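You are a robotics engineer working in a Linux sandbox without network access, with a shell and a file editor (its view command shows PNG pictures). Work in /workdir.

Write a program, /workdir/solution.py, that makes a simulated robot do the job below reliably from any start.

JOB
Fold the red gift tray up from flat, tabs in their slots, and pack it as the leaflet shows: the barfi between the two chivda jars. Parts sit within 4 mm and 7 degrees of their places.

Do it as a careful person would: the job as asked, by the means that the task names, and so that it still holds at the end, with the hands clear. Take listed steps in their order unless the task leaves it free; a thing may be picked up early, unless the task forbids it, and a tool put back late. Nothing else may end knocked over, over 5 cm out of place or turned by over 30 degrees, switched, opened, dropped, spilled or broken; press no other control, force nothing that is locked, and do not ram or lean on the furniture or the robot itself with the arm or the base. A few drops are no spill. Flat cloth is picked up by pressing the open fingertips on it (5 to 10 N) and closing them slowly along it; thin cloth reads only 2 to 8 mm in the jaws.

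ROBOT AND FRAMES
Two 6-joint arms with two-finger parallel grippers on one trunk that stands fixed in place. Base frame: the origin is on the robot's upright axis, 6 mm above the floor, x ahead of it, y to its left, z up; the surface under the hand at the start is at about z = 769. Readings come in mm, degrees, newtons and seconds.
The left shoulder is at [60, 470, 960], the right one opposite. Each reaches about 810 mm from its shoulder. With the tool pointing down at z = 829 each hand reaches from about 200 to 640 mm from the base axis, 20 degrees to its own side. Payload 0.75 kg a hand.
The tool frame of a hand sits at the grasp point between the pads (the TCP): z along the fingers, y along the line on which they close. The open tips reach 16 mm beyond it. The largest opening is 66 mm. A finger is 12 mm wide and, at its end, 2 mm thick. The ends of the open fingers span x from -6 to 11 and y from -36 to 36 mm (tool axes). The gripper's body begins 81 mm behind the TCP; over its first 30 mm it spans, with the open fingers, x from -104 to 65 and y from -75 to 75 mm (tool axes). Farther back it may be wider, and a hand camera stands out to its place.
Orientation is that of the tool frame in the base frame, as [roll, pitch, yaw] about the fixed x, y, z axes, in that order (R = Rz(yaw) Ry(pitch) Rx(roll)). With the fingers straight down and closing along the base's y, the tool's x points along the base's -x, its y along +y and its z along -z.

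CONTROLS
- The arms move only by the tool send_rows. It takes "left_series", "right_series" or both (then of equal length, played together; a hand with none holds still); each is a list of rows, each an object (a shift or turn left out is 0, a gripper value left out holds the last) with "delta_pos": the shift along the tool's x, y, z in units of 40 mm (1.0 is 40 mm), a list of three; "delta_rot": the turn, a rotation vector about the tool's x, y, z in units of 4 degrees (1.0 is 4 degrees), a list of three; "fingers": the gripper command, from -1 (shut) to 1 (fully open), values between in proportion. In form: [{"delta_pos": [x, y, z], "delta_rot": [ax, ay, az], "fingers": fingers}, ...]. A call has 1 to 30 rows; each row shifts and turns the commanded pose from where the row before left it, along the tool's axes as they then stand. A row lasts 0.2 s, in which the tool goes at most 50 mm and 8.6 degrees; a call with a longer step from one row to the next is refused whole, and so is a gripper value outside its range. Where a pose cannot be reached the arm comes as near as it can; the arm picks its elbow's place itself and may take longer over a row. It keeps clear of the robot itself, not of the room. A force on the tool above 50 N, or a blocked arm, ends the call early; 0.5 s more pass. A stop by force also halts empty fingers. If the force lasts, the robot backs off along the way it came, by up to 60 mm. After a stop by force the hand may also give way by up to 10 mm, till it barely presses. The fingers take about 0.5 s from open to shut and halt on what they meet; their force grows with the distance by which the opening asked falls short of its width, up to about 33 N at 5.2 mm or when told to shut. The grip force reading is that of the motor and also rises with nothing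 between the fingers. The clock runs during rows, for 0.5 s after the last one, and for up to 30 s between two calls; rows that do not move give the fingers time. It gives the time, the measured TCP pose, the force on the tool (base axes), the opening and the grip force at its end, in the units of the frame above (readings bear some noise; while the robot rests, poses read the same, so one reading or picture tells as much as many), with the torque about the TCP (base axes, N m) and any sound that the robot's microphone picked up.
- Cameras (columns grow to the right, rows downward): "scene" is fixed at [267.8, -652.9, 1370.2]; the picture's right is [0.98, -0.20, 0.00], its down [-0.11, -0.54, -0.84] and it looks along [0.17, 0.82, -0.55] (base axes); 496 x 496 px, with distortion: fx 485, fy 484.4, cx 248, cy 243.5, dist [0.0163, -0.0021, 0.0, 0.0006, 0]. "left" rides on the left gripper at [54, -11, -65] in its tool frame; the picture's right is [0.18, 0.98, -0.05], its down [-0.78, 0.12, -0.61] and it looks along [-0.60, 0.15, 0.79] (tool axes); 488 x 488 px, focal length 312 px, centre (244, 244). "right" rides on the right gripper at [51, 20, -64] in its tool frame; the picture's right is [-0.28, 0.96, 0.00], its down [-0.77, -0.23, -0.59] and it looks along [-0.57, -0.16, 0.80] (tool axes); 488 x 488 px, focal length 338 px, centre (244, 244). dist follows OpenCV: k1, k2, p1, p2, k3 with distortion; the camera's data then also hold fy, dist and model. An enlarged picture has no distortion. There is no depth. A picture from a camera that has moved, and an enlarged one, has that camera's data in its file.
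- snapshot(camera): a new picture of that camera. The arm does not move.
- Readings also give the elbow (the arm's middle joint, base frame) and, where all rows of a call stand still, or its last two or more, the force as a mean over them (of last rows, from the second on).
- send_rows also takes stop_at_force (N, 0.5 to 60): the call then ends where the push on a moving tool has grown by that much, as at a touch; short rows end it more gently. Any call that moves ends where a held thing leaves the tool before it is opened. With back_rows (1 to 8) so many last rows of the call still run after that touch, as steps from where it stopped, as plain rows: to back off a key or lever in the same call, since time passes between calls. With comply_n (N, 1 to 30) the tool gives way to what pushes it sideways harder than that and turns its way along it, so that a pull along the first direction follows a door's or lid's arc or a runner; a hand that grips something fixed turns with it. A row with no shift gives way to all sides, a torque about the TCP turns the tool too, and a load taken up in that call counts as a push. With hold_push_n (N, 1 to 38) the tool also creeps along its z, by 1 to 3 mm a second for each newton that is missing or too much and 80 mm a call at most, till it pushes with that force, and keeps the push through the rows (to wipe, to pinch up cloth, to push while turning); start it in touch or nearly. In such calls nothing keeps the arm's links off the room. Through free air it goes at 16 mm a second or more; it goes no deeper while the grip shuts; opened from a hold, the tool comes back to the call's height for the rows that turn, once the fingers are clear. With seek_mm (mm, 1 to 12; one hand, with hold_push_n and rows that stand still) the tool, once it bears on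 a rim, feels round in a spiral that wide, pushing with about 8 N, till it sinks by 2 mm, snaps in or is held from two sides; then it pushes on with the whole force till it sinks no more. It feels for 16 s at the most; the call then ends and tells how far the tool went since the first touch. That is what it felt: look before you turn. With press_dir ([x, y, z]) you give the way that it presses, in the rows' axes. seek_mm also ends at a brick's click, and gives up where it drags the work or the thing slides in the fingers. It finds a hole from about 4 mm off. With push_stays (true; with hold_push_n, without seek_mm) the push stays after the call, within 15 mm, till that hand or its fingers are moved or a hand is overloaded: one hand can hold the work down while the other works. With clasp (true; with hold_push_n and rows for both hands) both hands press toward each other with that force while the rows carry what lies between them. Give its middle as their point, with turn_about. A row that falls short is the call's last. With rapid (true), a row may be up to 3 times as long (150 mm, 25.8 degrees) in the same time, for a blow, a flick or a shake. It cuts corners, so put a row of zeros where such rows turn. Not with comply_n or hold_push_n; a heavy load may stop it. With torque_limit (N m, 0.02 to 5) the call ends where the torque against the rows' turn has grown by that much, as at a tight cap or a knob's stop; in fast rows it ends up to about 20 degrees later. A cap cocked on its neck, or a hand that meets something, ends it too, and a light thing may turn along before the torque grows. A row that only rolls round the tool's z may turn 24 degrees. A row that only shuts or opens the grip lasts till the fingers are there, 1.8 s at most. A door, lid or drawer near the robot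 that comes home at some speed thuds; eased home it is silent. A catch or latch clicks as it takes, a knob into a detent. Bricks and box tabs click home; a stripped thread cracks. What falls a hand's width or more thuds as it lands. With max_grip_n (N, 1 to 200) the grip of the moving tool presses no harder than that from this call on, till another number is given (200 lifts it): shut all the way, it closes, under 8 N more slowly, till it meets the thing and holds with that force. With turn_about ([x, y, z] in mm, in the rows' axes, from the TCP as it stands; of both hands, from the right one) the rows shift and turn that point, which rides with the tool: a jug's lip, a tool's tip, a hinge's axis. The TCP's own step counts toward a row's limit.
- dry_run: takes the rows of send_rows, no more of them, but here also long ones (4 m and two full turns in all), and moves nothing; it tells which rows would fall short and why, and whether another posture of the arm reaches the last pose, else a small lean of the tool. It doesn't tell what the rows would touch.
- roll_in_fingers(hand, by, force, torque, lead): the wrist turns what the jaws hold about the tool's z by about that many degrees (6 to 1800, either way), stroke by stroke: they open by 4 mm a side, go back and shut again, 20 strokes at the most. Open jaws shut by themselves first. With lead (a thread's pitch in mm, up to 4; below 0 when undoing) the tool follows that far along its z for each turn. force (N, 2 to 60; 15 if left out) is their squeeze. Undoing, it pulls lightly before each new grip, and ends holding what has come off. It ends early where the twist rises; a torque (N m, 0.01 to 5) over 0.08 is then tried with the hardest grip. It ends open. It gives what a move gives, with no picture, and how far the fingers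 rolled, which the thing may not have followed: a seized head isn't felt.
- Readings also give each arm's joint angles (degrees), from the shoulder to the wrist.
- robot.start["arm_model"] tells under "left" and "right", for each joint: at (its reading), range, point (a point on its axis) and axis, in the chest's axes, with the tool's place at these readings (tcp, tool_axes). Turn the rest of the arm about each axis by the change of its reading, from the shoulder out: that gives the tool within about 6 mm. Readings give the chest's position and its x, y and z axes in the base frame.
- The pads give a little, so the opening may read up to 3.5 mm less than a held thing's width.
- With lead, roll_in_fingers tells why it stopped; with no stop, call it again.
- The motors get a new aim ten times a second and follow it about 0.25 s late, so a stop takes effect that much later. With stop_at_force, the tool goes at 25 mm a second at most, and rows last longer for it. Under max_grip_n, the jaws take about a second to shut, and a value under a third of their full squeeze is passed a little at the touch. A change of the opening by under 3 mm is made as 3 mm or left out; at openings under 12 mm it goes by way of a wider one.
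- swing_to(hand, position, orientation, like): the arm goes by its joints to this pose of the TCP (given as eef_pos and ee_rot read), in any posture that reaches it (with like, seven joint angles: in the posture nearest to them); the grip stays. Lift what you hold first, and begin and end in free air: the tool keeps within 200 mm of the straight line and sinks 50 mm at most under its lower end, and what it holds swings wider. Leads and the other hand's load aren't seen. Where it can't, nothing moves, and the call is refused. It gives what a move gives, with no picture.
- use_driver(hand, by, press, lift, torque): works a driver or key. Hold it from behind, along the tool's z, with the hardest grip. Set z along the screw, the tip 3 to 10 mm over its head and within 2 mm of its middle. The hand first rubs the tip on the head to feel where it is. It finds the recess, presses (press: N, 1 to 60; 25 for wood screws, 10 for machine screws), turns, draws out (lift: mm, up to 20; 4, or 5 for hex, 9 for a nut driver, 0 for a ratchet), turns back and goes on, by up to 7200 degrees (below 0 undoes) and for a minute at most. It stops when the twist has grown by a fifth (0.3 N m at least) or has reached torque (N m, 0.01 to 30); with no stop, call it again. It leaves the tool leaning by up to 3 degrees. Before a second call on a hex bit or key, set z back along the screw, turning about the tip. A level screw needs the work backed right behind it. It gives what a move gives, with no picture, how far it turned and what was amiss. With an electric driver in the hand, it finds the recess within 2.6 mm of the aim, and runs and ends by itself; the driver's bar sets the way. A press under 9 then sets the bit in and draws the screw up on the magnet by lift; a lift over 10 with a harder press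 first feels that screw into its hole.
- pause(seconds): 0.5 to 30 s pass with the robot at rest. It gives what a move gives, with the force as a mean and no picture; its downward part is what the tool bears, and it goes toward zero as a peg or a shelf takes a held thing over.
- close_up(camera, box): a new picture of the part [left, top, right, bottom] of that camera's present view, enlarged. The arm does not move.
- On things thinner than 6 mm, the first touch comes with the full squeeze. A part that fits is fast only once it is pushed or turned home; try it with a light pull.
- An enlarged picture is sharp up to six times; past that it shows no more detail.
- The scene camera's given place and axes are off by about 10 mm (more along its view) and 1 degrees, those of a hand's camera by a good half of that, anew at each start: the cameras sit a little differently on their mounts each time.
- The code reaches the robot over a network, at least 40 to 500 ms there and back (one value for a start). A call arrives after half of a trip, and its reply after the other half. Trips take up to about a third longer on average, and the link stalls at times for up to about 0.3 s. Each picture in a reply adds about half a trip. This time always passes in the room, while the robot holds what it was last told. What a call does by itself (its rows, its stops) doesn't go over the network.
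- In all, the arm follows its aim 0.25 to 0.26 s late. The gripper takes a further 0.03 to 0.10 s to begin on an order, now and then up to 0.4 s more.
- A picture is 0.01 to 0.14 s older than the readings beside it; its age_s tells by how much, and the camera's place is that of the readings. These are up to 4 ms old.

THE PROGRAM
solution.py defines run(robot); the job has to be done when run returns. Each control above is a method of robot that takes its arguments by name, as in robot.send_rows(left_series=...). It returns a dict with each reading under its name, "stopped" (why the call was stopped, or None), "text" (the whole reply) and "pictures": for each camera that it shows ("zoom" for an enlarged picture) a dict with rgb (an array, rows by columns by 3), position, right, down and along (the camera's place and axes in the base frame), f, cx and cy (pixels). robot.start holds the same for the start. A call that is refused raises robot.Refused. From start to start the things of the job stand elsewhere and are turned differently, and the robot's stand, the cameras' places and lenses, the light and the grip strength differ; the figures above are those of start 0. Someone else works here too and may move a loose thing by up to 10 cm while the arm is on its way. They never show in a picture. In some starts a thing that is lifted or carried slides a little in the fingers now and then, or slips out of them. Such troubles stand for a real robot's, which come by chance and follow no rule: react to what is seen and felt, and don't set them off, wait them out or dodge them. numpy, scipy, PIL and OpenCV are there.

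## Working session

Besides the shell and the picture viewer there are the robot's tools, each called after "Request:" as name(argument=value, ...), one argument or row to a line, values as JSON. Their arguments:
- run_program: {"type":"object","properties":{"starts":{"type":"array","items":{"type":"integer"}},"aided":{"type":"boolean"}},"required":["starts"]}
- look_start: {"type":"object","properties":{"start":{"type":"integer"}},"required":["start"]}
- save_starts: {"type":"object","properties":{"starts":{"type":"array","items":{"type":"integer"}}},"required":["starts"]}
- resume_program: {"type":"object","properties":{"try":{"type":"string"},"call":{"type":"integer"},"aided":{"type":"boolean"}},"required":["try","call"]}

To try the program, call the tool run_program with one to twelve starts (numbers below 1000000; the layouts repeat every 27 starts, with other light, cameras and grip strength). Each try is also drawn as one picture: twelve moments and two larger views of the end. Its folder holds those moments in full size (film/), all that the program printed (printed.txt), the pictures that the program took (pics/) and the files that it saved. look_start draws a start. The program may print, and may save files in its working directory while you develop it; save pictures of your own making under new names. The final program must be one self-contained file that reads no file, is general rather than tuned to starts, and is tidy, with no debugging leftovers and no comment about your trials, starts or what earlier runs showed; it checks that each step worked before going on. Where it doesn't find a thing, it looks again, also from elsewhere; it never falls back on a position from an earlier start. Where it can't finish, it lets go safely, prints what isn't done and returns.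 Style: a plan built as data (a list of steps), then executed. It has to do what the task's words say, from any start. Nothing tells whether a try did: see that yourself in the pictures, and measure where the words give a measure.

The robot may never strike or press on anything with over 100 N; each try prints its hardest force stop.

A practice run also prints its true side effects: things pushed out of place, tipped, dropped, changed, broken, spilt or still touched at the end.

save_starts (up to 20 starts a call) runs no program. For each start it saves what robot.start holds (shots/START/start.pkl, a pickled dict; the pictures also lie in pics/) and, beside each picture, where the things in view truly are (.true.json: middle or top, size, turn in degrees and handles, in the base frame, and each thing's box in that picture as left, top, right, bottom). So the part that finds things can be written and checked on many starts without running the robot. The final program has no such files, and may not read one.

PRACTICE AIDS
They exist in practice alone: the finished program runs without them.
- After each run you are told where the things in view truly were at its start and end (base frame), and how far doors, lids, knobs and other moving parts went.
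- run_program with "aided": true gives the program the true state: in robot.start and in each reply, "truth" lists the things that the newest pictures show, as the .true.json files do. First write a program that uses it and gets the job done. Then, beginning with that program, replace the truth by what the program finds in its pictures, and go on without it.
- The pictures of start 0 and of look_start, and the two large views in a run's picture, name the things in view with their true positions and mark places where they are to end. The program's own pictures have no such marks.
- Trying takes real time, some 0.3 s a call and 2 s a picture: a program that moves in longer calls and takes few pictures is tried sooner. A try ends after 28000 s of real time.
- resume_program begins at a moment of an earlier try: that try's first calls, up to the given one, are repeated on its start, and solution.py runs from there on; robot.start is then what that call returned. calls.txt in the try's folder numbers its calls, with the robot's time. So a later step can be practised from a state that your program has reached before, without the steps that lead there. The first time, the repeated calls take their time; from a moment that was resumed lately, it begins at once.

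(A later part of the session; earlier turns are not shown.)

```bash
cd /workdir && cat src/e_cell.py src/f_fold.py src/h_move.py
```

```text
# ---------------------------------------------------------------- the workplace

# How far off Arm.errors may be, and then the blank's place and turn. All places are reckoned from the left arm's foot.
DOUBT = {"left": np.array([0.01, 0.2, 0.2, 3, 3, 3, 6, 6, 6, 0.5, 0.5, 0.5, 0.01, 0.01, 0.01, 30, 30, 30, 2]),
         "right": np.array([1.5, 0.2, 0.2, 3, 3, 3, 6, 6, 6, 0.5, 0.5, 0.5, 15, 15, 1.5, 0.01, 0.01, 0.01, 0.01])}
# Views of the blank for calibration: where along it, and the tool's lean, roll and lean aside.
CALIBRATION = {
    "left": [(60, 0, 0, 0), (60, 15, 80, 0), (90, 25, 160, 0), (-110, 45, 160, 10), (-20, 15, -160, -20), (20, 20, -80, 20),
             (130, -25, -60, -15), (-90, 0, 0, 0)],
    "right": [(-130, 10, 0, 0), (-150, 35, 60, -20), (-150, 60, 150, 0), (-150, 35, -60, 20), (-170, 0, 10, 0)]}
TABLE_VIEWS = {"left": [(0, 130), (280, 70), (450, -30)], "right": [(-230, 80)]}


class Cell:
    """What is known of the workplace: the arms, the tray, and how the cameras truly sit."""

    def __init__(self, robot):
        self.link = Link(robot)
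        self.left, self.right = (Arm(self.link, hand) for hand in SIDE)
        self.scene_picture = robot.start["pictures"]["scene"]
        self.scene_fix = np.eye(4)
        self.tray = self.map = self.blank_in_scene = None
        self.calibrated = self.held_down = False
        self.items, self.failed_grasps, self.placings = [], [], []

    @property
    def table(self):
        return self.tray.place[2, 3]

    def balls(self):
        return [np.concatenate(part) for part in zip(*(arm.balls(arm.now(), arm.opening()) for arm in (self.left, self.right)))]

    def scene_view(self, around=None):
        """A new picture of the scene camera, enlarged around these points if any are given."""
        if around is None:
            picture = self.link.call("snapshot", camera="scene")["pictures"]["scene"]
        else:
            pixels = self.old_scene_view().project(around)
            size = self.scene_picture["rgb"].shape[0] - 1
            half = min(size / 2, max(40, np.ptp(pixels, axis=0).max() / 2 + 15))
            middle = np.clip((pixels.min(0) + pixels.max(0)) / 2, half, size - half)
            picture = self.link.call("close_up", camera="scene", box=np.r_[middle - half, middle + half].round().tolist())["pictures"]["zoom"]
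        return View(picture, self.scene_fix @ camera_pose(picture), self.balls())

    def old_scene_view(self):
        return View(self.scene_picture, self.scene_fix @ camera_pose(self.scene_picture), self.balls())

    def hand_view(self, arm):
        picture = self.link.call("snapshot", camera=arm.hand)["pictures"][arm.hand]
        read = camera_pose(picture) @ inv(arm.given_mount)
        view = View(picture, arm.true(read, arm.joints(), arm.errors) @ arm.mount(), self.balls())
        view.read, view.joints = read, arm.joints()
        return view

    def park(self, arm):
        """Put an arm where it hides least of the table from the scene camera."""
        if arm.parked is arm.aim:
            return
        eye, side = np.array(self.scene_picture["position"]), SIDE[arm.hand]
        sights = np.array([unit((x, y, 770) - eye) for x in range(220, 740, 40) for y in range(-380, 620, 40)])

        def hidden(T):
            centres, radii = arm.balls(T, OPEN)
            off = np.linalg.norm(np.cross(sights[:, None], centres - eye), axis=2) - radii
            return np.count_nonzero(off.min(1) < 20) + np.linalg.norm(T[:3, 3] - (250, 350 * side, 1020)) / 50

        spots = [np.array([x, y * side, 1020.0]) for x in (120, 200, 280) for y in (170, 280, 400, 520, 620)]
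        poses = [pose(arm.leaning(p, 0), p) for p in spots]
        arm.swing(min((T for T in poses if arm.reaches(T)), key=hidden))
        arm.parked = arm.aim

    def park_both(self):
        for arm in (self.right, self.left):
            self.park(arm)

    def make_way(self, arm):
        """Park the other arm."""
        self.park(self.right if arm is self.left else self.left)


def viewpoint(arm, R, target, distance):
    """The tool pose with axes R from which the hand camera has the target between the fingertips."""
    return pose(R, target - R @ (arm.mount()[:3, 3] + distance * arm.sight()))


def overlook(arm, target, distance, axes=()):
    """Bring a hand's camera over a point, with one of these tool axes or else as steeply as it can; tell if it got there."""
    if arm.opening() < OPEN - 8:
        arm.grip(OPEN)
    axes = [*axes, *(arm.leaning(target, lean) for lean in (*range(-20, 70, 5), -35, -50))]
    return arm.swing_to_first(viewpoint(arm, R, target, distance) for R in axes)


def find_blank(cell):
    cell.park_both()
    cell.scene_fix, cell.map = np.eye(4), TableMap()
    whole = cell.scene_view()
    guess = guess_blank(whole)
    seen, _, _, explained = sight_blank(cell.scene_view(Tray(guess).corners()), guess, 20, 2)
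    if explained < 0.75:
        raise Trouble("the flat tray was not made out")
    cell.map.add(whole, seen)
    cell.blank_in_scene = seen
    cell.tray = Tray(level(*seen[:3, 3], heading(seen[:3, 0])))


def calibrate(cell, arm):
    """Find the offsets of an arm's joints and camera from views of the blank. The left arm also fixes where that lies."""
    sightings, first, x = [], cell.tray.place, np.zeros(19)
    doubt = DOUBT[arm.hand]

    def misfit(x, view, seen, pivot, weights):
        camera = arm.true(view.read, view.joints, x) @ arm.given_mount @ small(x[6:12])
        D = inv(seen @ pivot) @ view.camera @ inv(camera) @ first @ level(*x[15:]) @ pivot
        return weights @ np.r_[D[:3, 3], np.degrees(log_rot(D[:3, :3]))]

    def fitted(sightings):
        return least_squares(lambda x: np.concatenate([x / doubt] + [misfit(x, *s) for s in sightings]), x, x_scale=doubt)

    for along, lean, roll, aside in CALIBRATION[arm.hand]:
        target = cell.tray.at(along, 0)
        poses = (viewpoint(arm, arm.leaning(target, lean + more, roll, aside), target, 290) for more in (*range(0, 45, 5), -15, -30))
        if not arm.swing_to_first(T for T in poses if arm.lowest(T) > cell.table + 85):
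            continue
        view = cell.hand_view(arm)
        seen, pivot, weights, explained = sight_blank(view, cell.tray.place, 20, 4)
        if explained > 0.7:
            sightings.append((view, seen, pivot, weights))
            if fitted(sightings).cost > 15 + 3 * len(sightings):
                sightings = min((sightings[:i] + sightings[i + 1:] for i in range(len(sightings))), key=lambda rest: fitted(rest).cost)
            x = fitted(sightings).x
            arm.errors, cell.tray = x[:15], Tray(first @ level(*x[15:]))
    print(arm.hand, F1(arm.errors), '%.1f' % fitted(sightings).cost, len(sightings))  # DEV
    if len(sightings) < len(CALIBRATION[arm.hand]) - 3:
        raise Trouble("the views of the flat tray do not agree")
    cell.scene_fix = cell.tray.place @ inv(cell.blank_in_scene)
    for view, seen, *_ in sightings:
        cell.map.add(view, seen)
    for spot in TABLE_VIEWS[arm.hand]:
        if overlook(arm, cell.tray.at(*spot), 400):
            cell.map.add(cell.hand_view(arm), cell.tray.place)
    cell.park(arm)


def get_ready(cell):
    find_blank(cell)
    for arm in (cell.left, cell.right):
        calibrate(cell, arm)
    cell.map.finish(cell.tray.place)
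    cell.calibrated = True
    tell(cell, 'cal')  # DEV


def look(cell, view, *others, **doubts):
    """Bring the tray up to date from a view. It is expected as it is known, or else as one of the others.

    It takes a close match for an end to count as newly closed."""
    matches = []
    for guess in (cell.tray, *others):
        tray, explained, missed = sight_tray(view, guess, **doubts)
        least, most = (0.85, 0.06) if guess.closed(1) > cell.tray.closed(1) else (0.6, 0.15)
        cell.explained.append((explained, missed))  # DEV
        if explained > least and missed < most:
            matches.append((explained - 2 * missed - np.abs(tray.angles - guess.angles).sum() / 1000, tray))
    if not matches:
        raise Trouble("the tray is not as expected")
    cell.tray = max(matches, key=lambda match: match[0])[1]


def view_along(cell, along, distance, slant):
    """A view of the left hand from over the tray's long axis, which shows no wall edge on; slant tips it toward the far end."""
    arm = cell.left
    sight = facing(arm.sight(), arm.mount()[:3, 1])
    axes = [cell.tray.place[:3, :3] @ turn(Y, slant + more) @ facing(-Z, turn(Z, yaw) @ X) @ sight.T
            for more in (0, 8, -8, 16, -16) for yaw in (180, 0, 165, 195, 15, -15)]
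    if not overlook(arm, cell.tray.at(along, 0, 20), distance, axes):
        raise Trouble("the tray is out of the left hand's sight")
    return cell.hand_view(arm)


def survey(cell, *others, **doubts):
    look(cell, view_along(cell, 30, 340, 8), *others, **doubts)


def glance(cell, view):
    """See that the tray has stayed. Gives it as this view has it, if that is clear."""
    tray, explained, missed = sight_tray(view, cell.tray, shift=3, bend=0)
    print('   glance %.2f %.2f' % (explained, missed), F1(gap(cell.tray.place, tray.place)))  # DEV
    if max(gap(cell.tray.place, tray.place)) > 12 or missed > 0.15:
        raise Trouble("the tray has been moved")
    return tray if explained > 0.7 else cell.tray


def approach(cell, hover):
    """Bring the left hand over the tray, and see from there where that is."""
    cell.left.swing(hover)
    cell.tray = glance(cell, cell.hand_view(cell.left))


# ---------------------------------------------------------------- folding

HOVER = 130.0  # height of the fingertips between two pieces of work


class Plane:
    """Waypoints in an upright plane of the tray, with the jaws closing in that plane.

    A place in it is (outward, height); flip picks one of the two ways round that the hand can be."""

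    def __init__(self, tray, x, y, outward, flip=1):
        self.frame, self.flip = tray.place @ level(x, y, 0, outward - 90), flip

    def pose(self, tip, lean=0.0, width=0.0):
        """The inner finger's tip is at tip, and the hand leans inward by lean."""
        return self.frame @ at_tip(turn(X, lean) @ facing(-Z, self.flip * Y), (0, *tip), -self.flip, width)

    def __call__(self, tip, lean=0.0, width=0.0, press=0.0, squeeze=0.0, toward=270):
        return self.pose(tip, lean, width), max(0.0, width - squeeze), self.frame[:3, :3] @ (0, *(press * ray(toward)))


def easier_flip(arm, poses, stretch=0.98):
    """The way round in which the hand goes through poses(flip) with the least roll of its wrist; None if in neither."""
    rolls = {flip: max(abs(arm.solve(T)[5]) for T in poses(flip)) for flip in (1, -1) if arm.reaches(*poses(flip), stretch=stretch)}
    return min(rolls, key=rolls.get, default=None)


def springs_back_to(peak):
    return 0.6 * (min(peak, 146) - 12)


def pinch_stroke(length, rest, most):
    """How a flap that rests at an angle is bent further by one hand, which leans by no more than most.

    One fingertip pins the card down inside the crease. The other finger takes the flap's edge along as the hand leans
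    over, and once the flap lies along that finger, its tip squeezes the flap down.
    Gives how far inside the pin is, and rows of (the flap's angle, lean, opening) for the edge and for the tip."""
    out, up = length * ray(rest)
    inside = float(np.clip(OPEN - 2.5 + 0.08 * up - out, 3, 55))
    most = min(most, np.interp(inside, (10, 21, 40, 55), (55, 50, 35, 21)))

    def tip_gap(angle, lean):
        return (1.5 + ray(angle) @ (1.5 + 2 * ray(lean)[1], inside)) / ray(angle - lean)[1]

    by_edge = []
    for angle in np.arange(rest, 150, 3.0):
        edge = length * ray(angle) + (inside, -2)
        across = math.sqrt(max(1.0, edge @ edge - up * up))
        lean = heading(edge) - heading((across, up))
        if by_edge and (lean > most or angle - lean > 80):
            break
        by_edge.append((angle, lean, max(across - 0.08 * up - 2, tip_gap(angle, lean) if angle - lean > 60 else 0)))
    angle, lean, _ = by_edge[-1]
    if angle - lean < 65:
        return inside, by_edge, []
    last = np.interp(inside, (12, 21, 40, 55), (135, 143, 153, 156))
    by_tip = [(a, np.interp(a, (angle, last - 12), (lean, most))) for a in span(angle, last, 4)]
    return inside, by_edge, [(a, k, tip_gap(a, k)) for a, k in by_tip]


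def pinch_poses(plane, most):
    return [plane.pose((0, HOVER), 0, OPEN)] + [plane.pose((-inside, CARD), lean, width) for inside, lean, width in
                                                ((0, -2, OPEN), (10, 0.4 * most, 60), (10, 0.7 * most, 60), (10, most, 50), (22, most - 5, 18))]


def pinch_spot(cell, tray, creases, most, stretch=0.98):
    """The first of these places on a crease at which the left hand can pinch, and the way round; None if at none."""
    for crease in creases:
        flip = easier_flip(cell.left, lambda flip: pinch_poses(Plane(tray, *crease, flip), most), stretch)
        if flip:
            return crease, flip
    return None


def pinch_up(cell, index, length, creases, most):
    """Bend a flap further with one stroke of the left hand. A place on its crease is x, y and the outward direction."""
    arm, spot = cell.left, pinch_spot(cell, cell.tray, creases, most)
    if spot is None:
        raise Trouble("the crease is out of reach")
    crease, flip = spot
    approach(cell, Plane(cell.tray, *crease, flip).pose((0, HOVER), 0, OPEN))
    before, at = cell.tray, Plane(cell.tray, *crease, flip)
    rest = max(0.0, before.angles[index])
    out, up = length * ray(rest)
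    inside, by_edge, by_tip = pinch_stroke(length, rest, most)
    expected = max(rest, springs_back_to((by_edge + by_tip)[-1][0]))
    pin = max(-inside, out + 3 - OPEN - 0.08 * up), CARD
    clear, width = max(pin[0], (out - OPEN) / 2), by_edge[0][2]
    back = [row for row in (by_edge + by_tip)[::-2] if row[0] > expected - 6]
    lean, flat = back[-1][1], rest < 15

    def squeeze(width):
        """The limit on the grip only holds while the jaws are not told to open, so a flat flap gets one order."""
        return width - by_edge[-1][2] + 6 if flat else 8

    arm.go(at((clear, up + 14), -2.2, OPEN), grip=10 if flat else 8)
    arm.trim()
    arm.go(at((clear, 12), -2.2, OPEN), at((pin[0], 7), -2.2, OPEN), at(pin, -2.2, OPEN), at(pin, -2.2, OPEN, 30), step=6)
    arm.go(at(pin, -2.2, width, 30, squeeze(width)), wait=3)
    press = 30 + np.clip(24 - arm.reading("force")[2], -4, 8)
    with contextlib.suppress(Trouble):  # a flap that slips off early has still gained something
        arm.go(*[at(pin, lean, width, press, squeeze(width)) for _, lean, width in by_edge])
        if by_tip:
            arm.go(*[at(pin, lean, width, press + 2, 1.5) for _, lean, width in by_tip], wait=1, grip=25)
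        arm.go(*[at(pin, lean, width, 28, flat * squeeze(width)) for _, lean, width in back])
    arm.go(at(pin, lean, OPEN, 20), wait=2)
    free = np.clip(length * ray(expected - 15)[0] + 10 - OPEN * ray(lean)[0], pin[0], 0)
    arm.go(at((pin[0], 8), lean, OPEN), at((free, 25), lean, OPEN), at((free, 80), lean, OPEN), at((0, HOVER), 0, OPEN))
    cell.tray = before.bent({index: expected})
    survey(cell, before)


def wall_pinch(tray, side):
    """A long wall's length, where it can be pinched, and how far. A flat one leaves the jaws room only at its ears."""
    if tray.angles[WALLS[side]] < 15:
        return 60.2, [(x, side * HALF_WIDTH, side * 90) for x in (118, -118)], 50
    return WALL, [(x, side * HALF_WIDTH, side * 90) for x in (15, -40, 60, -85, 90)], 55


INNER_CREASE = [(END_CREASES[2], 0, 0)]


# ---------------------------------------------------------------- moving the tray

# Limits on an arm's stretch and on the room round the tray. The first leave room to drift; the last are for a crowded table.
MARGINS = ((0.94, 14), (0.96, 8), (0.972, 2), (0.972, -10))
FOLLOWS = 0.92  # the share of their way that the tray goes with fingertips pressed on it


def suits_wall(cell, tray, stretch, side):
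    stages = (tray, tray.bent({WALLS[side]: 45}))
    return all(pinch_spot(cell, tray, *wall_pinch(stage, side)[1:], stretch) for stage in stages)


def suits_end(cell, tray, stretch):
    for_hand = apply(tray.place, [(300, 60, 0), (300, -60, 0), (380, 60, 0), (380, -60, 0), (150, -135, 0), (70, -125, 0)])
    return (tray.place[1, 0] > 0.5 and cell.map.room(for_hand, True).min() > (0.98 - stretch) * 300 - 5
            and holding_pose(cell.right, tray, stretch) is not None and roll_way(cell, tray, stretch)
            and all(ear_flip(cell, tray, side, stretch) for side in WALLS)
            and pinch_spot(cell, tray, INNER_CREASE, 40, stretch))


def route(cell, handle, suits, turns):
    """The places through which the tray can slide, held at a point of it, to the nearest one that suits."""
    tray, pivot = cell.tray, cell.tray.at(*handle)
    shifts = np.stack(np.meshgrid(np.arange(-300, 301, 15.0), np.arange(-450, 451, 15.0), 0, indexing="ij"), -1)
    rotations = np.array([turn(Z, a) for a in turns])

    def room(points, overhang):
        hull = cv2.convexHull(np.float32(points[:, :2]))[:, 0]
        rim = np.vstack([np.linspace(a, b, int(np.linalg.norm(b - a) / 50) + 1, False) for a, b in zip(hull, np.roll(hull, 1, 0))])
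        return np.min([cell.map.room(pivot + shifts + rotations @ ((*p, pivot[2]) - pivot), overhang) for p in rim], axis=0)

    def place(index):
        return pose(None, shifts[index[0], index[1], 0]) @ about(pivot, Z, turns[index[2]]) @ tray.place

    held = [[cell.left.reaches(pose(cell.left.leaning(p, 0), p), stretch=0.96) for p in row] for row in pivot + shifts[:, :, 0]]
    spare = np.minimum(room(tray.corners(), True), room(apply(tray.place, FLOOR[0]), False) + 25)
    toll = (np.maximum(0, 25 - spare) / 3) ** 2 + 200 * ~np.array(held)[..., None]
    steps = np.linalg.norm((np.indices((3, 3, 3)).T - 1) * (15, 15, 20), axis=-1).T
    cost, start = np.full(toll.shape, 1e6), tuple(np.array(toll.shape) // 2)
    cost[start] = 0
    for _ in range(90):
        cost = np.minimum(cost, grey_erosion(cost, structure=-steps, mode="nearest") + toll)
    for stretch, least in MARGINS:
        options = np.argwhere((spare > least) & np.array(held)[..., None] & (cost < 4000))
        for index in options[np.argsort(cost[tuple(options.T)])]:
            if suits(cell, Tray(place(index), tray.angles), stretch):
                path, padded = [index], np.pad(cost, 1, constant_values=1e6)
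                while tuple(path[-1]) != start:
                    i, j, k = path[-1]
                    around = padded[i:i + 3, j:j + 3, k:k + 3] + np.where(steps, steps, 1e6)
                    path.append(path[-1] - 1 + np.unravel_index(np.argmin(around), around.shape))
                return [place(index) for index in path[::-1]]
    raise Trouble("there is no place for the tray within reach")


def drag(cell, suits):
    """Press two fingertips on the floor of the tray and draw it to a place that suits."""
    arm = cell.left
    handle = min(((x, y, CARD) for x in (-40, 0, 40) for y in (-20, 0, 20)), key=lambda p: np.linalg.norm(cell.tray.at(*p) - arm.chain.shoulder))
    places = route(cell, handle, suits, [0])
    point = cell.tray.at(*handle)
    hovers = [raised(at_tip(arm.leaning(point, lean), point), HOVER) for lean in range(0, 45, 5)]
    hover = next((T for T in hovers if arm.reaches(T)), hovers[-1])
    approach(cell, hover)
    path = [at_tip(hover[:3, :3], point + (apply(place, handle) - point) / FOLLOWS) for place in places]
    arm.go((raised(path[0], 12), 60))
    press = 14
    arm.go((path[0], 60), (path[0], 60, -press * Z), step=6)
    for S, T in zip(path, path[1:]):
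        arm.go((T, 60, 4 * unit(T[:3, 3] - S[:3, 3]) - press * Z), step=10)
        press = np.clip(press + 0.6 * (18 - arm.reading("force")[2]), 2, 24)
    before, moved = cell.tray, FOLLOWS * (arm.now() - path[0])[:3, 3] * (1, 1, 0)
    arm.go(raised(arm.now(), 8))
    arm.rise(HOVER)
    cell.tray = Tray(pose(None, moved) @ before.place, before.angles)
    survey(cell, *[Tray(blend(before.place, cell.tray.place, t), before.angles) for t in np.arange(0, 1, 0.125)], shift=20)


def slide(cell, suits):
    """Take a standing wall between the fingers, and slide and turn the tray toward a place that suits."""
    arm, before = cell.left, cell.tray
    middle = apply(inv(before.place), before.corners())[:, 0].mean()
    side = min(WALLS, key=lambda side: np.linalg.norm(before.at(middle, side * HALF_WIDTH) - arm.chain.shoulder))
    places = route(cell, (middle, side * HALF_WIDTH, 55), suits, np.arange(-240, 241, 10))

    def held(place, flip):
        return place @ at_tip(facing(-Z, flip * Y), (middle, side * HALF_WIDTH, 38))

    def reached(flip):
        return next((n for n in range(len(places), 0, -1) if arm.reaches(*[held(place, flip) for place in places[:n]])), 0)

    flip = max((1, -1), key=reached)
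    places = places[:reached(flip)]
    if len(places) < 2:
        raise Trouble("the tray's wall is out of reach")
    above = held(before.place @ pose(None, 8 * side * Y), flip)
    approach(cell, arm.drawn_in(raised(above, 90)))
    arm.go((raised(above, 38), OPEN), grip=20)
    arm.trim()
    arm.go((above, OPEN), (held(before.place, flip), 30), (held(before.place, flip), 0), step=10, wait=4)
    arm.go(*[raised(held(place, flip), 3) for place in places], step=16, wait=1, grip=200)
    cell.tray = Tray(places[-1], before.angles)
    arm.go(held(places[-1], flip), (held(places[-1], flip), 40), wait=2)
    arm.rise(90)
    survey(cell, shift=15)
```

```bash
cd /workdir && cat src/i_item.py src/j_pack.py
```

```text
# ---------------------------------------------------------------- the sweets

BOARD = 10.5  # thickness of the board on which they wait
RING = np.array([(*ray(a), 0) for a in range(0, 360, 10)])


class Item:
    """A thing to be packed; place is the pose of the middle of its base, and turns are those that leave it the same."""

    def __init__(self, place):
        self.place = place

    def like(self, place):
        """Its place, turned as nearly as can be like another."""
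        return min((self.place @ level(0, 0, 0, yaw) for yaw in self.turns), key=lambda turned: gap(turned, place)[1])


class Barfi(Item):
    name, width, height, squeeze = "barfi", 45.0, 32.0, 6
    hull = np.array([(x, y, z) for x in (-45, 45) for y in (-22.5, 22.5) for z in (0, 32)])
    turns = (0, 180)
    holds = [((x, 0, 16), tilt) for x in (0, -14, 14, -28, 28) for tilt in (0, -10, 10, -20, 20)]

    def distance(self, points):
        p = apply(inv(self.place), points)
        return np.maximum((np.abs(p[..., :2]) - self.hull[-1, :2]).max(-1), p[..., 2] - self.height)


class Jar(Item):
    name, width, height, squeeze = "jar", 52.0, 51.0, 12
    hull = np.vstack([26 * RING, 26 * RING + 51 * Z])
    turns = range(0, 360, 15)
    holds = [((0, 0, 31), 0)]

    def distance(self, points):
        p = points - self.place[:3, 3]
        return np.maximum(np.linalg.norm(p[..., :2], axis=-1) - self.width / 2, p[..., 2] - self.height)


def sight_jars(view, floors):
    """The jars that stand in a view. They are told by their round edges, since a lid may glare white."""
    smooth = cv2.GaussianBlur(np.float32(view.rgb), (0, 0), 1.0)
    dy, dx = np.gradient(np.log(smooth + 25), axis=(0, 1))
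    edges = ((dx + 1j * dy) ** 2).sum(2) / ((dx ** 2 + dy ** 2).sum(2) + 0.04 ** 2)
    yellow, free = np.float32(tint(view.rgb, "yellow")[1]), np.float32(view.free)

    def score(spots):
        near = (view.camera[:3, 3] - spots) @ RING.T > Jar.width / 2
        total = seen = whole = 0
        for radius, z, weight in ((25.7, 49.7, 1.0 * ~near), (24.7, 50.7, 0.4 * near), (26, 39, 0.4 * near), (24.8, 1, 0.4 * near)):
            pixels = view.project(spots[:, None] + radius * RING + z * Z)
            along = (np.roll(pixels, 1, 1) - np.roll(pixels, -1, 1)) @ (1, 1j) + 1e-9
            shown = weight * sample(free, pixels)
            total = total - (shown * (sample(edges, pixels) * along.conj() / along).real).sum(1)
            seen, whole = seen + shown.sum(1), whole + weight.sum(1)
        return total / np.maximum(seen, 0.6 * whole)

    def share(picture, spot, *rings):
        return sample(picture, view.project(spot + np.vstack([radius * RING + z * Z for radius, z in rings]))).mean()

    lit = (yellow > 0) | (smooth[..., 0] > min(235, 1.15 * np.median(smooth[..., 0]))) & (smooth[..., 1] > 0.75 * smooth[..., 0])
    lids = 3 * np.argwhere((lit & (np.abs(edges) < 0.3))[::3, ::3])[:, ::-1]
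    rough, jars = score(view.on_plane(lids, floors.middle + Jar.height) - Jar.height * Z), []
    fine = np.array([(x, y, -Jar.height) for x in np.arange(-4, 4.1, 0.4) for y in np.arange(-4, 4.1, 0.4)])
    while len(jars) < 2 and rough.max(initial=0) > 0.35:
        lid = lids[None, np.argmax(rough)]
        spots = np.vstack([view.on_plane(lid, z + Jar.height) + fine for z in floors.heights])
        scores = score(spots) - floors.surprise(spots)
        spot = spots[np.argmax(scores)]
        side_hidden = unit(view.camera[:3, 3] - spot)[2] > 0.93
        needed = 0.55 if share(yellow, spot, (24, 45), (22, 25)) > 0.1 else 0.75 if side_hidden else 1
        found = scores.max() > needed and share(free * (~lit | (np.abs(edges) > 0.75)), spot, (5, 51), (12, 51), (18, 51)) < 0.2
        DEBUG.append((scores.max(), found))  # DEV
        if found:
            jars.append(Jar(pose(None, spot)))
        rough[np.linalg.norm(lids - lid, axis=1) < (35 if found else 10) * view.scale(spot)] = 0
    return jars


DEBUG = []  # DEV


def sight_barfi(view, floors):
    """The barfi, as a list, if it lies in a view. It is told by the white frame on its purple top."""
    corners = np.array([(41.2, 18.8, 32), (-41.2, 18.8, 32), (-41.2, -18.8, 32), (41.2, -18.8, 32)])
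    frame = np.vstack([np.linspace(a, b, n, False) for a, b, n in zip(corners, np.roll(corners, -1, 0), (16, 10, 16, 10))])
    green, free = np.float32(view.rgb[..., 1]), np.float32(view.free)
    green = cv2.GaussianBlur(np.log((green + 25) / (310 - green)), (0, 0), 0.5)
    glare = np.float32(cv2.erode(view.rgb, np.ones((5, 5))).min(2) > 215)
    shifts = np.array([(x, y, -Barfi.height) for x in range(-40, 41, 2) for y in range(-40, 41, 2) if math.hypot(x, y) < 41])

    def score(spots, yaw):
        pixels = view.project(spots[..., None, :] + frame @ turn(Z, yaw).T)
        shown = sample(free, pixels)
        return (shown * np.tanh(4 * sample(lines + 0.1 * glare, pixels))).sum(-1) / np.maximum(shown.sum(-1), 0.7 * len(frame))

    for patch in view.patches("purple")[:3]:
        spots = view.on_plane(np.argwhere(patch).mean(0)[None, ::-1], floors.middle + Barfi.height) + shifts
        mm = view.scale(spots.mean(0) + Barfi.height * Z)
        if patch.sum() < 500 * mm ** 2:
            continue
        box = np.ones([2 * int(1.5 * mm) + 3] * 2)
        thin = cv2.morphologyEx(green, cv2.MORPH_TOPHAT, box) * cv2.dilate(np.uint8(view.strength + glare > 0.02) | patch, box)
        lines = cv2.GaussianBlur(thin, (0, 0), 1.3 * mm)
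        rough = np.array([score(spots, yaw) for yaw in range(0, 180, 4)])
        step, i = np.unravel_index(np.argmax(rough), rough.shape)
        top = view.project(spots[None, i] + Barfi.height * Z)
        lines = cv2.GaussianBlur(thin, (0, 0), 0.8 * mm + 0.2)
        starts = [np.r_[view.on_plane(top, z + Barfi.height)[0, :2], z, 4 * step] for z in floors.heights]
        x, cost = min((descend(lambda x: floors.surprise(x[:3]) - score(x[:3], x[3]), x, (1, 1, 0, 1.5)) for x in starts), key=lambda f: f[1])
        DEBUG.append((-cost, 2))  # DEV
        if cost < -0.55:
            return [Barfi(level(*x))]
    return []


class Floors:
    """The heights at which a thing may stand: on the table, in the tray or on the board."""

    def __init__(self, cell):
        self.cell, self.heights, self.middle = cell, cell.table + np.array([0, CARD, BOARD]), cell.table + BOARD / 2

    def surprise(self, spots):
        """How much better a thing has to fit if it does not stand at the height that is expected there."""
        inside = self.cell.tray.holds(spots)
        expected = self.heights[np.where(inside, 1, np.where(self.cell.map.room(spots) > 0, 0, 2))]
        return (np.abs(spots[..., 2] - expected) > 1) * np.where(inside, 0.5, 0.06)


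def notice(cell, view):
    """Bring what is known of the sweets up to date with a view."""
    floors = Floors(cell)
    seen = sight_barfi(view, floors) + sight_jars(view, floors)

    def outdated(item):
        in_sight = sample(np.float32(view.free), view.project(apply(item.place, item.hull))).mean() > 0.9
        hidden = cell.tray.holds(item.place[:3, 3]) and unit(view.camera[:3, 3] - item.place[:3, 3])[2] < 0.8
        return in_sight and not hidden or any(type(new) is type(item) is Barfi or gap(new.place, item.place)[0] < 35 for new in seen)

    cell.items = seen + [item for item in cell.items if not outdated(item)]
    return seen


# ---------------------------------------------------------------- packing

HOMES = [Barfi(level(0, 0, CARD, 90)), Jar(level(61.1, 0, CARD, 0)), Jar(level(-61.1, 0, CARD, 0))]  # in the tray's axes
LEEWAY = 3.3  # of the 4 mm allowed; the rest is for the error of measurement
# The edges of the two fingers when shut, in the tool's axes.
FINGERS = np.array([(3 + x * (6 + 0.22 * d), y * (1 + out * d), 16 - d) for d in range(0, 75, 9) for x in (-1, 0, 1) for y in (-1, 1) for out in (0.08, 0.42)])


def clearance(cell, arm, T, item):
    """How far the hand, open round an item, stays from the other items, the tray and the table."""
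    fingers = FINGERS + np.sign(FINGERS[:, 1:2]) * (item.width / 2 + 7) * Y
    body = np.vstack([HAND, (*arm.mount()[:3, 3], 15)])
    points, radii = apply(T, np.vstack([body[:, :3], fingers])), np.r_[body[:, 3], np.zeros(len(fingers))]
    things = [cell.tray] + [other for other in cell.items if other is not item]
    return min((points[:len(body), 2] - body[:, 3]).min() - cell.table - BOARD, *((thing.distance(points) - radii).min() for thing in things))


def grasps(item, most_lean):
    """Poses of the tool in an item's axes, each with how awkward it is, the easiest first."""
    options = [(abs(lean) + 0.3 * max(0, -lean) + 2.5 * abs(tilt) + 1.5 * abs(point[0]),
                at_tip(turn(Z, yaw) @ turn(X, tilt) @ turn(Y, lean) @ facing(-Z, Y), point))
               for point, tilt in item.holds for yaw in item.turns for lean in range(-most_lean, most_lean + 1, 5) if abs(tilt) <= most_lean / 2]
    return sorted(options, key=lambda option: option[0])


def before_grasp(T, back, aside=0.0):
    return T @ pose(None, (aside + max(0, back - 45) / 3, 0, -back))


def carry_path(cell, item, start, goal):
    """The places through which an item goes to a goal: low over the table if nothing is in its way."""
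    things = [cell.tray] + [other for other in cell.items if other is not item]
    for height in (BOARD + 16, HEIGHT + 16):
        path = [raised(P, cell.table + height - P[2, 3]) for t in np.linspace(0, 1, 9) for P in [blend(start, goal, t)]]
        room = [min(thing.distance(apply(P, item.hull)).min() for thing in things) for P in path]
        if min(room) > min(25, room[0] - 1, room[-1] - 1):
            break
    return [start, *path, goal]


def plan_carry(cell, arm, item, goals, options):
    """The best of these grasps with which an arm can take an item to one of the goals, and that goal; None if there is none."""
    best, plan = np.inf, None
    for cost, grasp in options:
        T = item.place @ grasp
        cost += 15 * sum(max(gap(T, failed)) < 25 for failed in cell.failed_grasps)
        if cost >= best or not arm.reaches(before_grasp(T, 90), T, stretch=0.975):
            continue
        room = clearance(cell, arm, T, item)
        for rank, goal in enumerate(goals * int(room > 7.5)):
            swung = turn(Z, heading(goal[:3, 3] - arm.chain.shoulder) - heading(T[:3, 3] - arm.chain.shoulder)) @ item.place[:3, :3]
            for place in sorted((goal @ level(0, 0, 0, yaw) for yaw in item.turns), key=lambda P: -np.trace(P[:3, :3].T @ swung))[:12]:
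                total = cost + rank + gap(item.place, place)[1] / 30 + abs(arm.solve(T)[5]) / 60
                if total < best and arm.reaches(place @ grasp, stretch=0.975):
                    least = min(room, clearance(cell, arm, place @ grasp, item))
                    total += 3 * max(0, 14 - least)
                    if least > 7.5 and total < best and arm.reaches(*[P @ grasp for P in carry_path(cell, item, item.place, place)], stretch=0.975):
                        best, plan = total, (grasp, place)
    return plan


def close_in(cell, arm, item, grasp):
    """Bring a hand near an item in two stages, with a look after each. Gives the item as seen; None if it is not there."""
    if arm.opening() < OPEN - 4:
        arm.grip(OPEN)
    aside = np.clip(apply(inv(grasp), item.hull)[:, 0].max() - 38, 0, 20)  # keeps all of the item in the picture
    for move, back, allowed in ((arm.swing, 90, 14), (arm.go, 45, 5)):
        move(before_grasp(item.place @ grasp, back, aside))
        seen = [new for new in notice(cell, cell.hand_view(arm)) if type(new) is type(item) and max(gap(new.like(item.place), item.place)) < allowed]
        if not seen:
            print('   lost', item.name)  # DEV
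            cell.items = [other for other in cell.items if other is not item]
            cell.failed_grasps.append(item.place @ grasp)
            arm.go(before_grasp(item.place @ grasp, 90))
            return None
        seen[0].place, item = seen[0].like(item.place), seen[0]
    return item


def pick_up(cell, arm, item, grasp):
    """Shut the fingers on an item, and give the grasp that they truly have."""
    T = item.place @ grasp
    arm.go(before_grasp(T, 45), (before_grasp(T, 30), item.width + 14), step=8, grip=item.squeeze)
    arm.trim()
    cell.items.remove(item)
    if arm.lower(T):
        arm.grip(0, wait=7)
        if abs(arm.opening() - item.width) < 7:
            return grasp @ pose(None, (inv(T) @ arm.now())[:3, 3] * (1, 0, 1))
    cell.failed_grasps.append(T)
    raise Trouble(f"the fingers did not get round the {item.name}")


def set_down(cell, arm, item, grasp, goal):
    """Take the item in a hand to a goal and let it go there; tell whether the goal was free."""
    path = [P @ grasp for P in carry_path(cell, item, arm.aim @ inv(grasp), goal)]
    arm.go(path[1], step=12)
    arm.bias = np.zeros(3)
    arm.go(*path[2:-1], step=30, swivel=8)
    if not arm.lower(raised(path[-1], 12)):
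        return False
    if cell.tray.holds(goal[:3, 3]):
        arm.settle(raised(path[-1], 4))
    arm.go(raised(path[-1], -1.5), step=4)
    if arm.opening() < item.width - 9:
        raise Trouble(f"the {item.name} has slipped out")
    cell.items.append(type(item)(goal))
    arm.grip(item.width + 14, wait=3)
    arm.go(before_grasp(arm.aim, 45), step=12)
    arm.rise(50)
    return True


def carry(cell, arm, item, grasp, goal):
    """Take an item to a goal. If it turns out to have been moved, only its new place is noted."""
    cell.make_way(arm)
    item = close_in(cell, arm, item, grasp)
    if item:
        grasp = pick_up(cell, arm, item, grasp)
        if not set_down(cell, arm, item, grasp, goal):
            set_down(cell, arm, item, grasp, item.place)
            raise Trouble(f"something is in the {item.name}'s way")


def free_spots(cell, tray, items):
    """Places on the bare table from which the left hand can take a thing straight up, the nearest to the right arm first."""
    spots = np.array([(x, y, cell.table) for x in range(270, 560, 15) for y in range(-120, 400, 15)])
    spots = spots[(cell.map.room(spots) > 55) & ~tray.holds(spots) & np.all([thing.distance(spots) > 68 for thing in (tray, *items)], axis=0)]
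    spots = [p for p in spots if cell.left.stretch(at_tip(facing(-Z, Y), p + 120 * Z)) < 0.955]
    return sorted(spots, key=lambda p: np.linalg.norm(p - cell.right.chain.shoulder))


def suits_packing(cell, tray, stretch):
    def poses(flip):
        return [raised(tray.place @ home.place @ at_tip(facing(-Z, flip * Y), 30 * Z), up) for up in (0, 90)]

    for home in HOMES:
        if not easier_flip(cell.left, poses, stretch - 0.02):
            return False
    near = [p for p in free_spots(cell, tray, ()) if np.linalg.norm((p - cell.right.chain.shoulder)[:2]) < 720 * stretch]
    return len(near) > 3


def set_aside(cell, arm, item):
    """Put an item on a free spot of the table, and tell whether that could be tried."""
    spots = free_spots(cell, cell.tray, cell.items)[:16:3]
    goals = [level(*p, heading(p - arm.chain.shoulder) + yaw) for p in spots for yaw in ((0,) if type(item) is Jar else (0, 45, -45))]
    plan = plan_carry(cell, arm, item, goals, grasps(item, 55))
    if plan:
        carry(cell, arm, item, *plan)
    return bool(plan)


def put_home(cell, item, home):
    plan = plan_carry(cell, cell.left, item, [cell.tray.place @ home.place], grasps(item, 15))
    if plan:
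        carry(cell, cell.left, item, *plan)
        cell.placings.append(home)
        inspect(cell)
    return bool(plan)


def inspect(cell):
    """See the finished tray and what is in it in one picture: from straight above, and from aside if something is missing."""
    expected = sum(cell.tray.holds(item.place[:3, 3]) for item in cell.items)
    cell.make_way(cell.left)
    for slant in (0, 15, -15):
        view = view_along(cell, 0, 310, slant)
        look(cell, view)
        cell.tray = centred(view, cell.tray)
        if sum(cell.tray.holds(item.place[:3, 3]) for item in notice(cell, view)) >= expected:
            return
    raise Trouble("not all that was put into the tray is seen in it")


def search(cell, found):
    """Look for the sweets, from one place after another, until found() holds."""
    cell.park_both()
    for x, y in ((470, -190), (400, 100), (450, 380)):
        if not found():
            notice(cell, cell.scene_view([(x + dx, y + dy, cell.table + 30) for dx in (-200, 200) for dy in (-170, 170)]))
    for x, y in ((430, -170), (560, -170), (400, 30), (430, -330), (400, 200), (400, 380)):
        arm = cell.right if y < 100 else cell.left
        if not found():
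            cell.make_way(arm)
            if overlook(arm, np.array([x, y, cell.table + 40]), 340):
                notice(cell, cell.hand_view(arm))
    if not found():
        raise Trouble("not all of the sweets were found")


def offset(cell, item, home):
    """By how many millimetres and degrees an item is off a place in the tray."""
    place = cell.tray.place @ home.place
    distance, angle = gap(item.like(place), place)
    return distance, angle * (type(item) is Barfi)


def is_home(cell, home, within=LEEWAY):
    return any(type(item) is type(home) and np.all(np.less(offset(cell, item, home), (within, 1.7 * within))) for item in cell.items)


def is_well_placed(cell, home):
    """An item is to begin with some of its leeway to spare, though less is asked of it with each try."""
    return is_home(cell, home, min(LEEWAY, 1.8 + 0.25 * cell.placings.count(home)))


def pack(cell, home):
    """Make one move toward having an item at this place in the tray."""
    def candidates():
        return [item for item in cell.items if type(item) is type(home)
                and not any(other is not home and type(other) is type(item) and offset(cell, item, other)[0] < 30 for other in HOMES)]

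    if not candidates():
        return search(cell, candidates)
    item = min(candidates(), key=lambda item: offset(cell, item, home)[0] + 1000 * ~cell.tray.holds(item.place[:3, 3]))
    if put_home(cell, item, home):
        return
    in_the_way = sorted((other for other in cell.items if gap(other.place, item.place)[0] < 130), key=lambda other: gap(other.place, item.place)[0])
    if not any(set_aside(cell, arm, other) for other in in_the_way for arm in (cell.right, cell.left)):
        raise Trouble(f"the {item.name} is out of reach")
```

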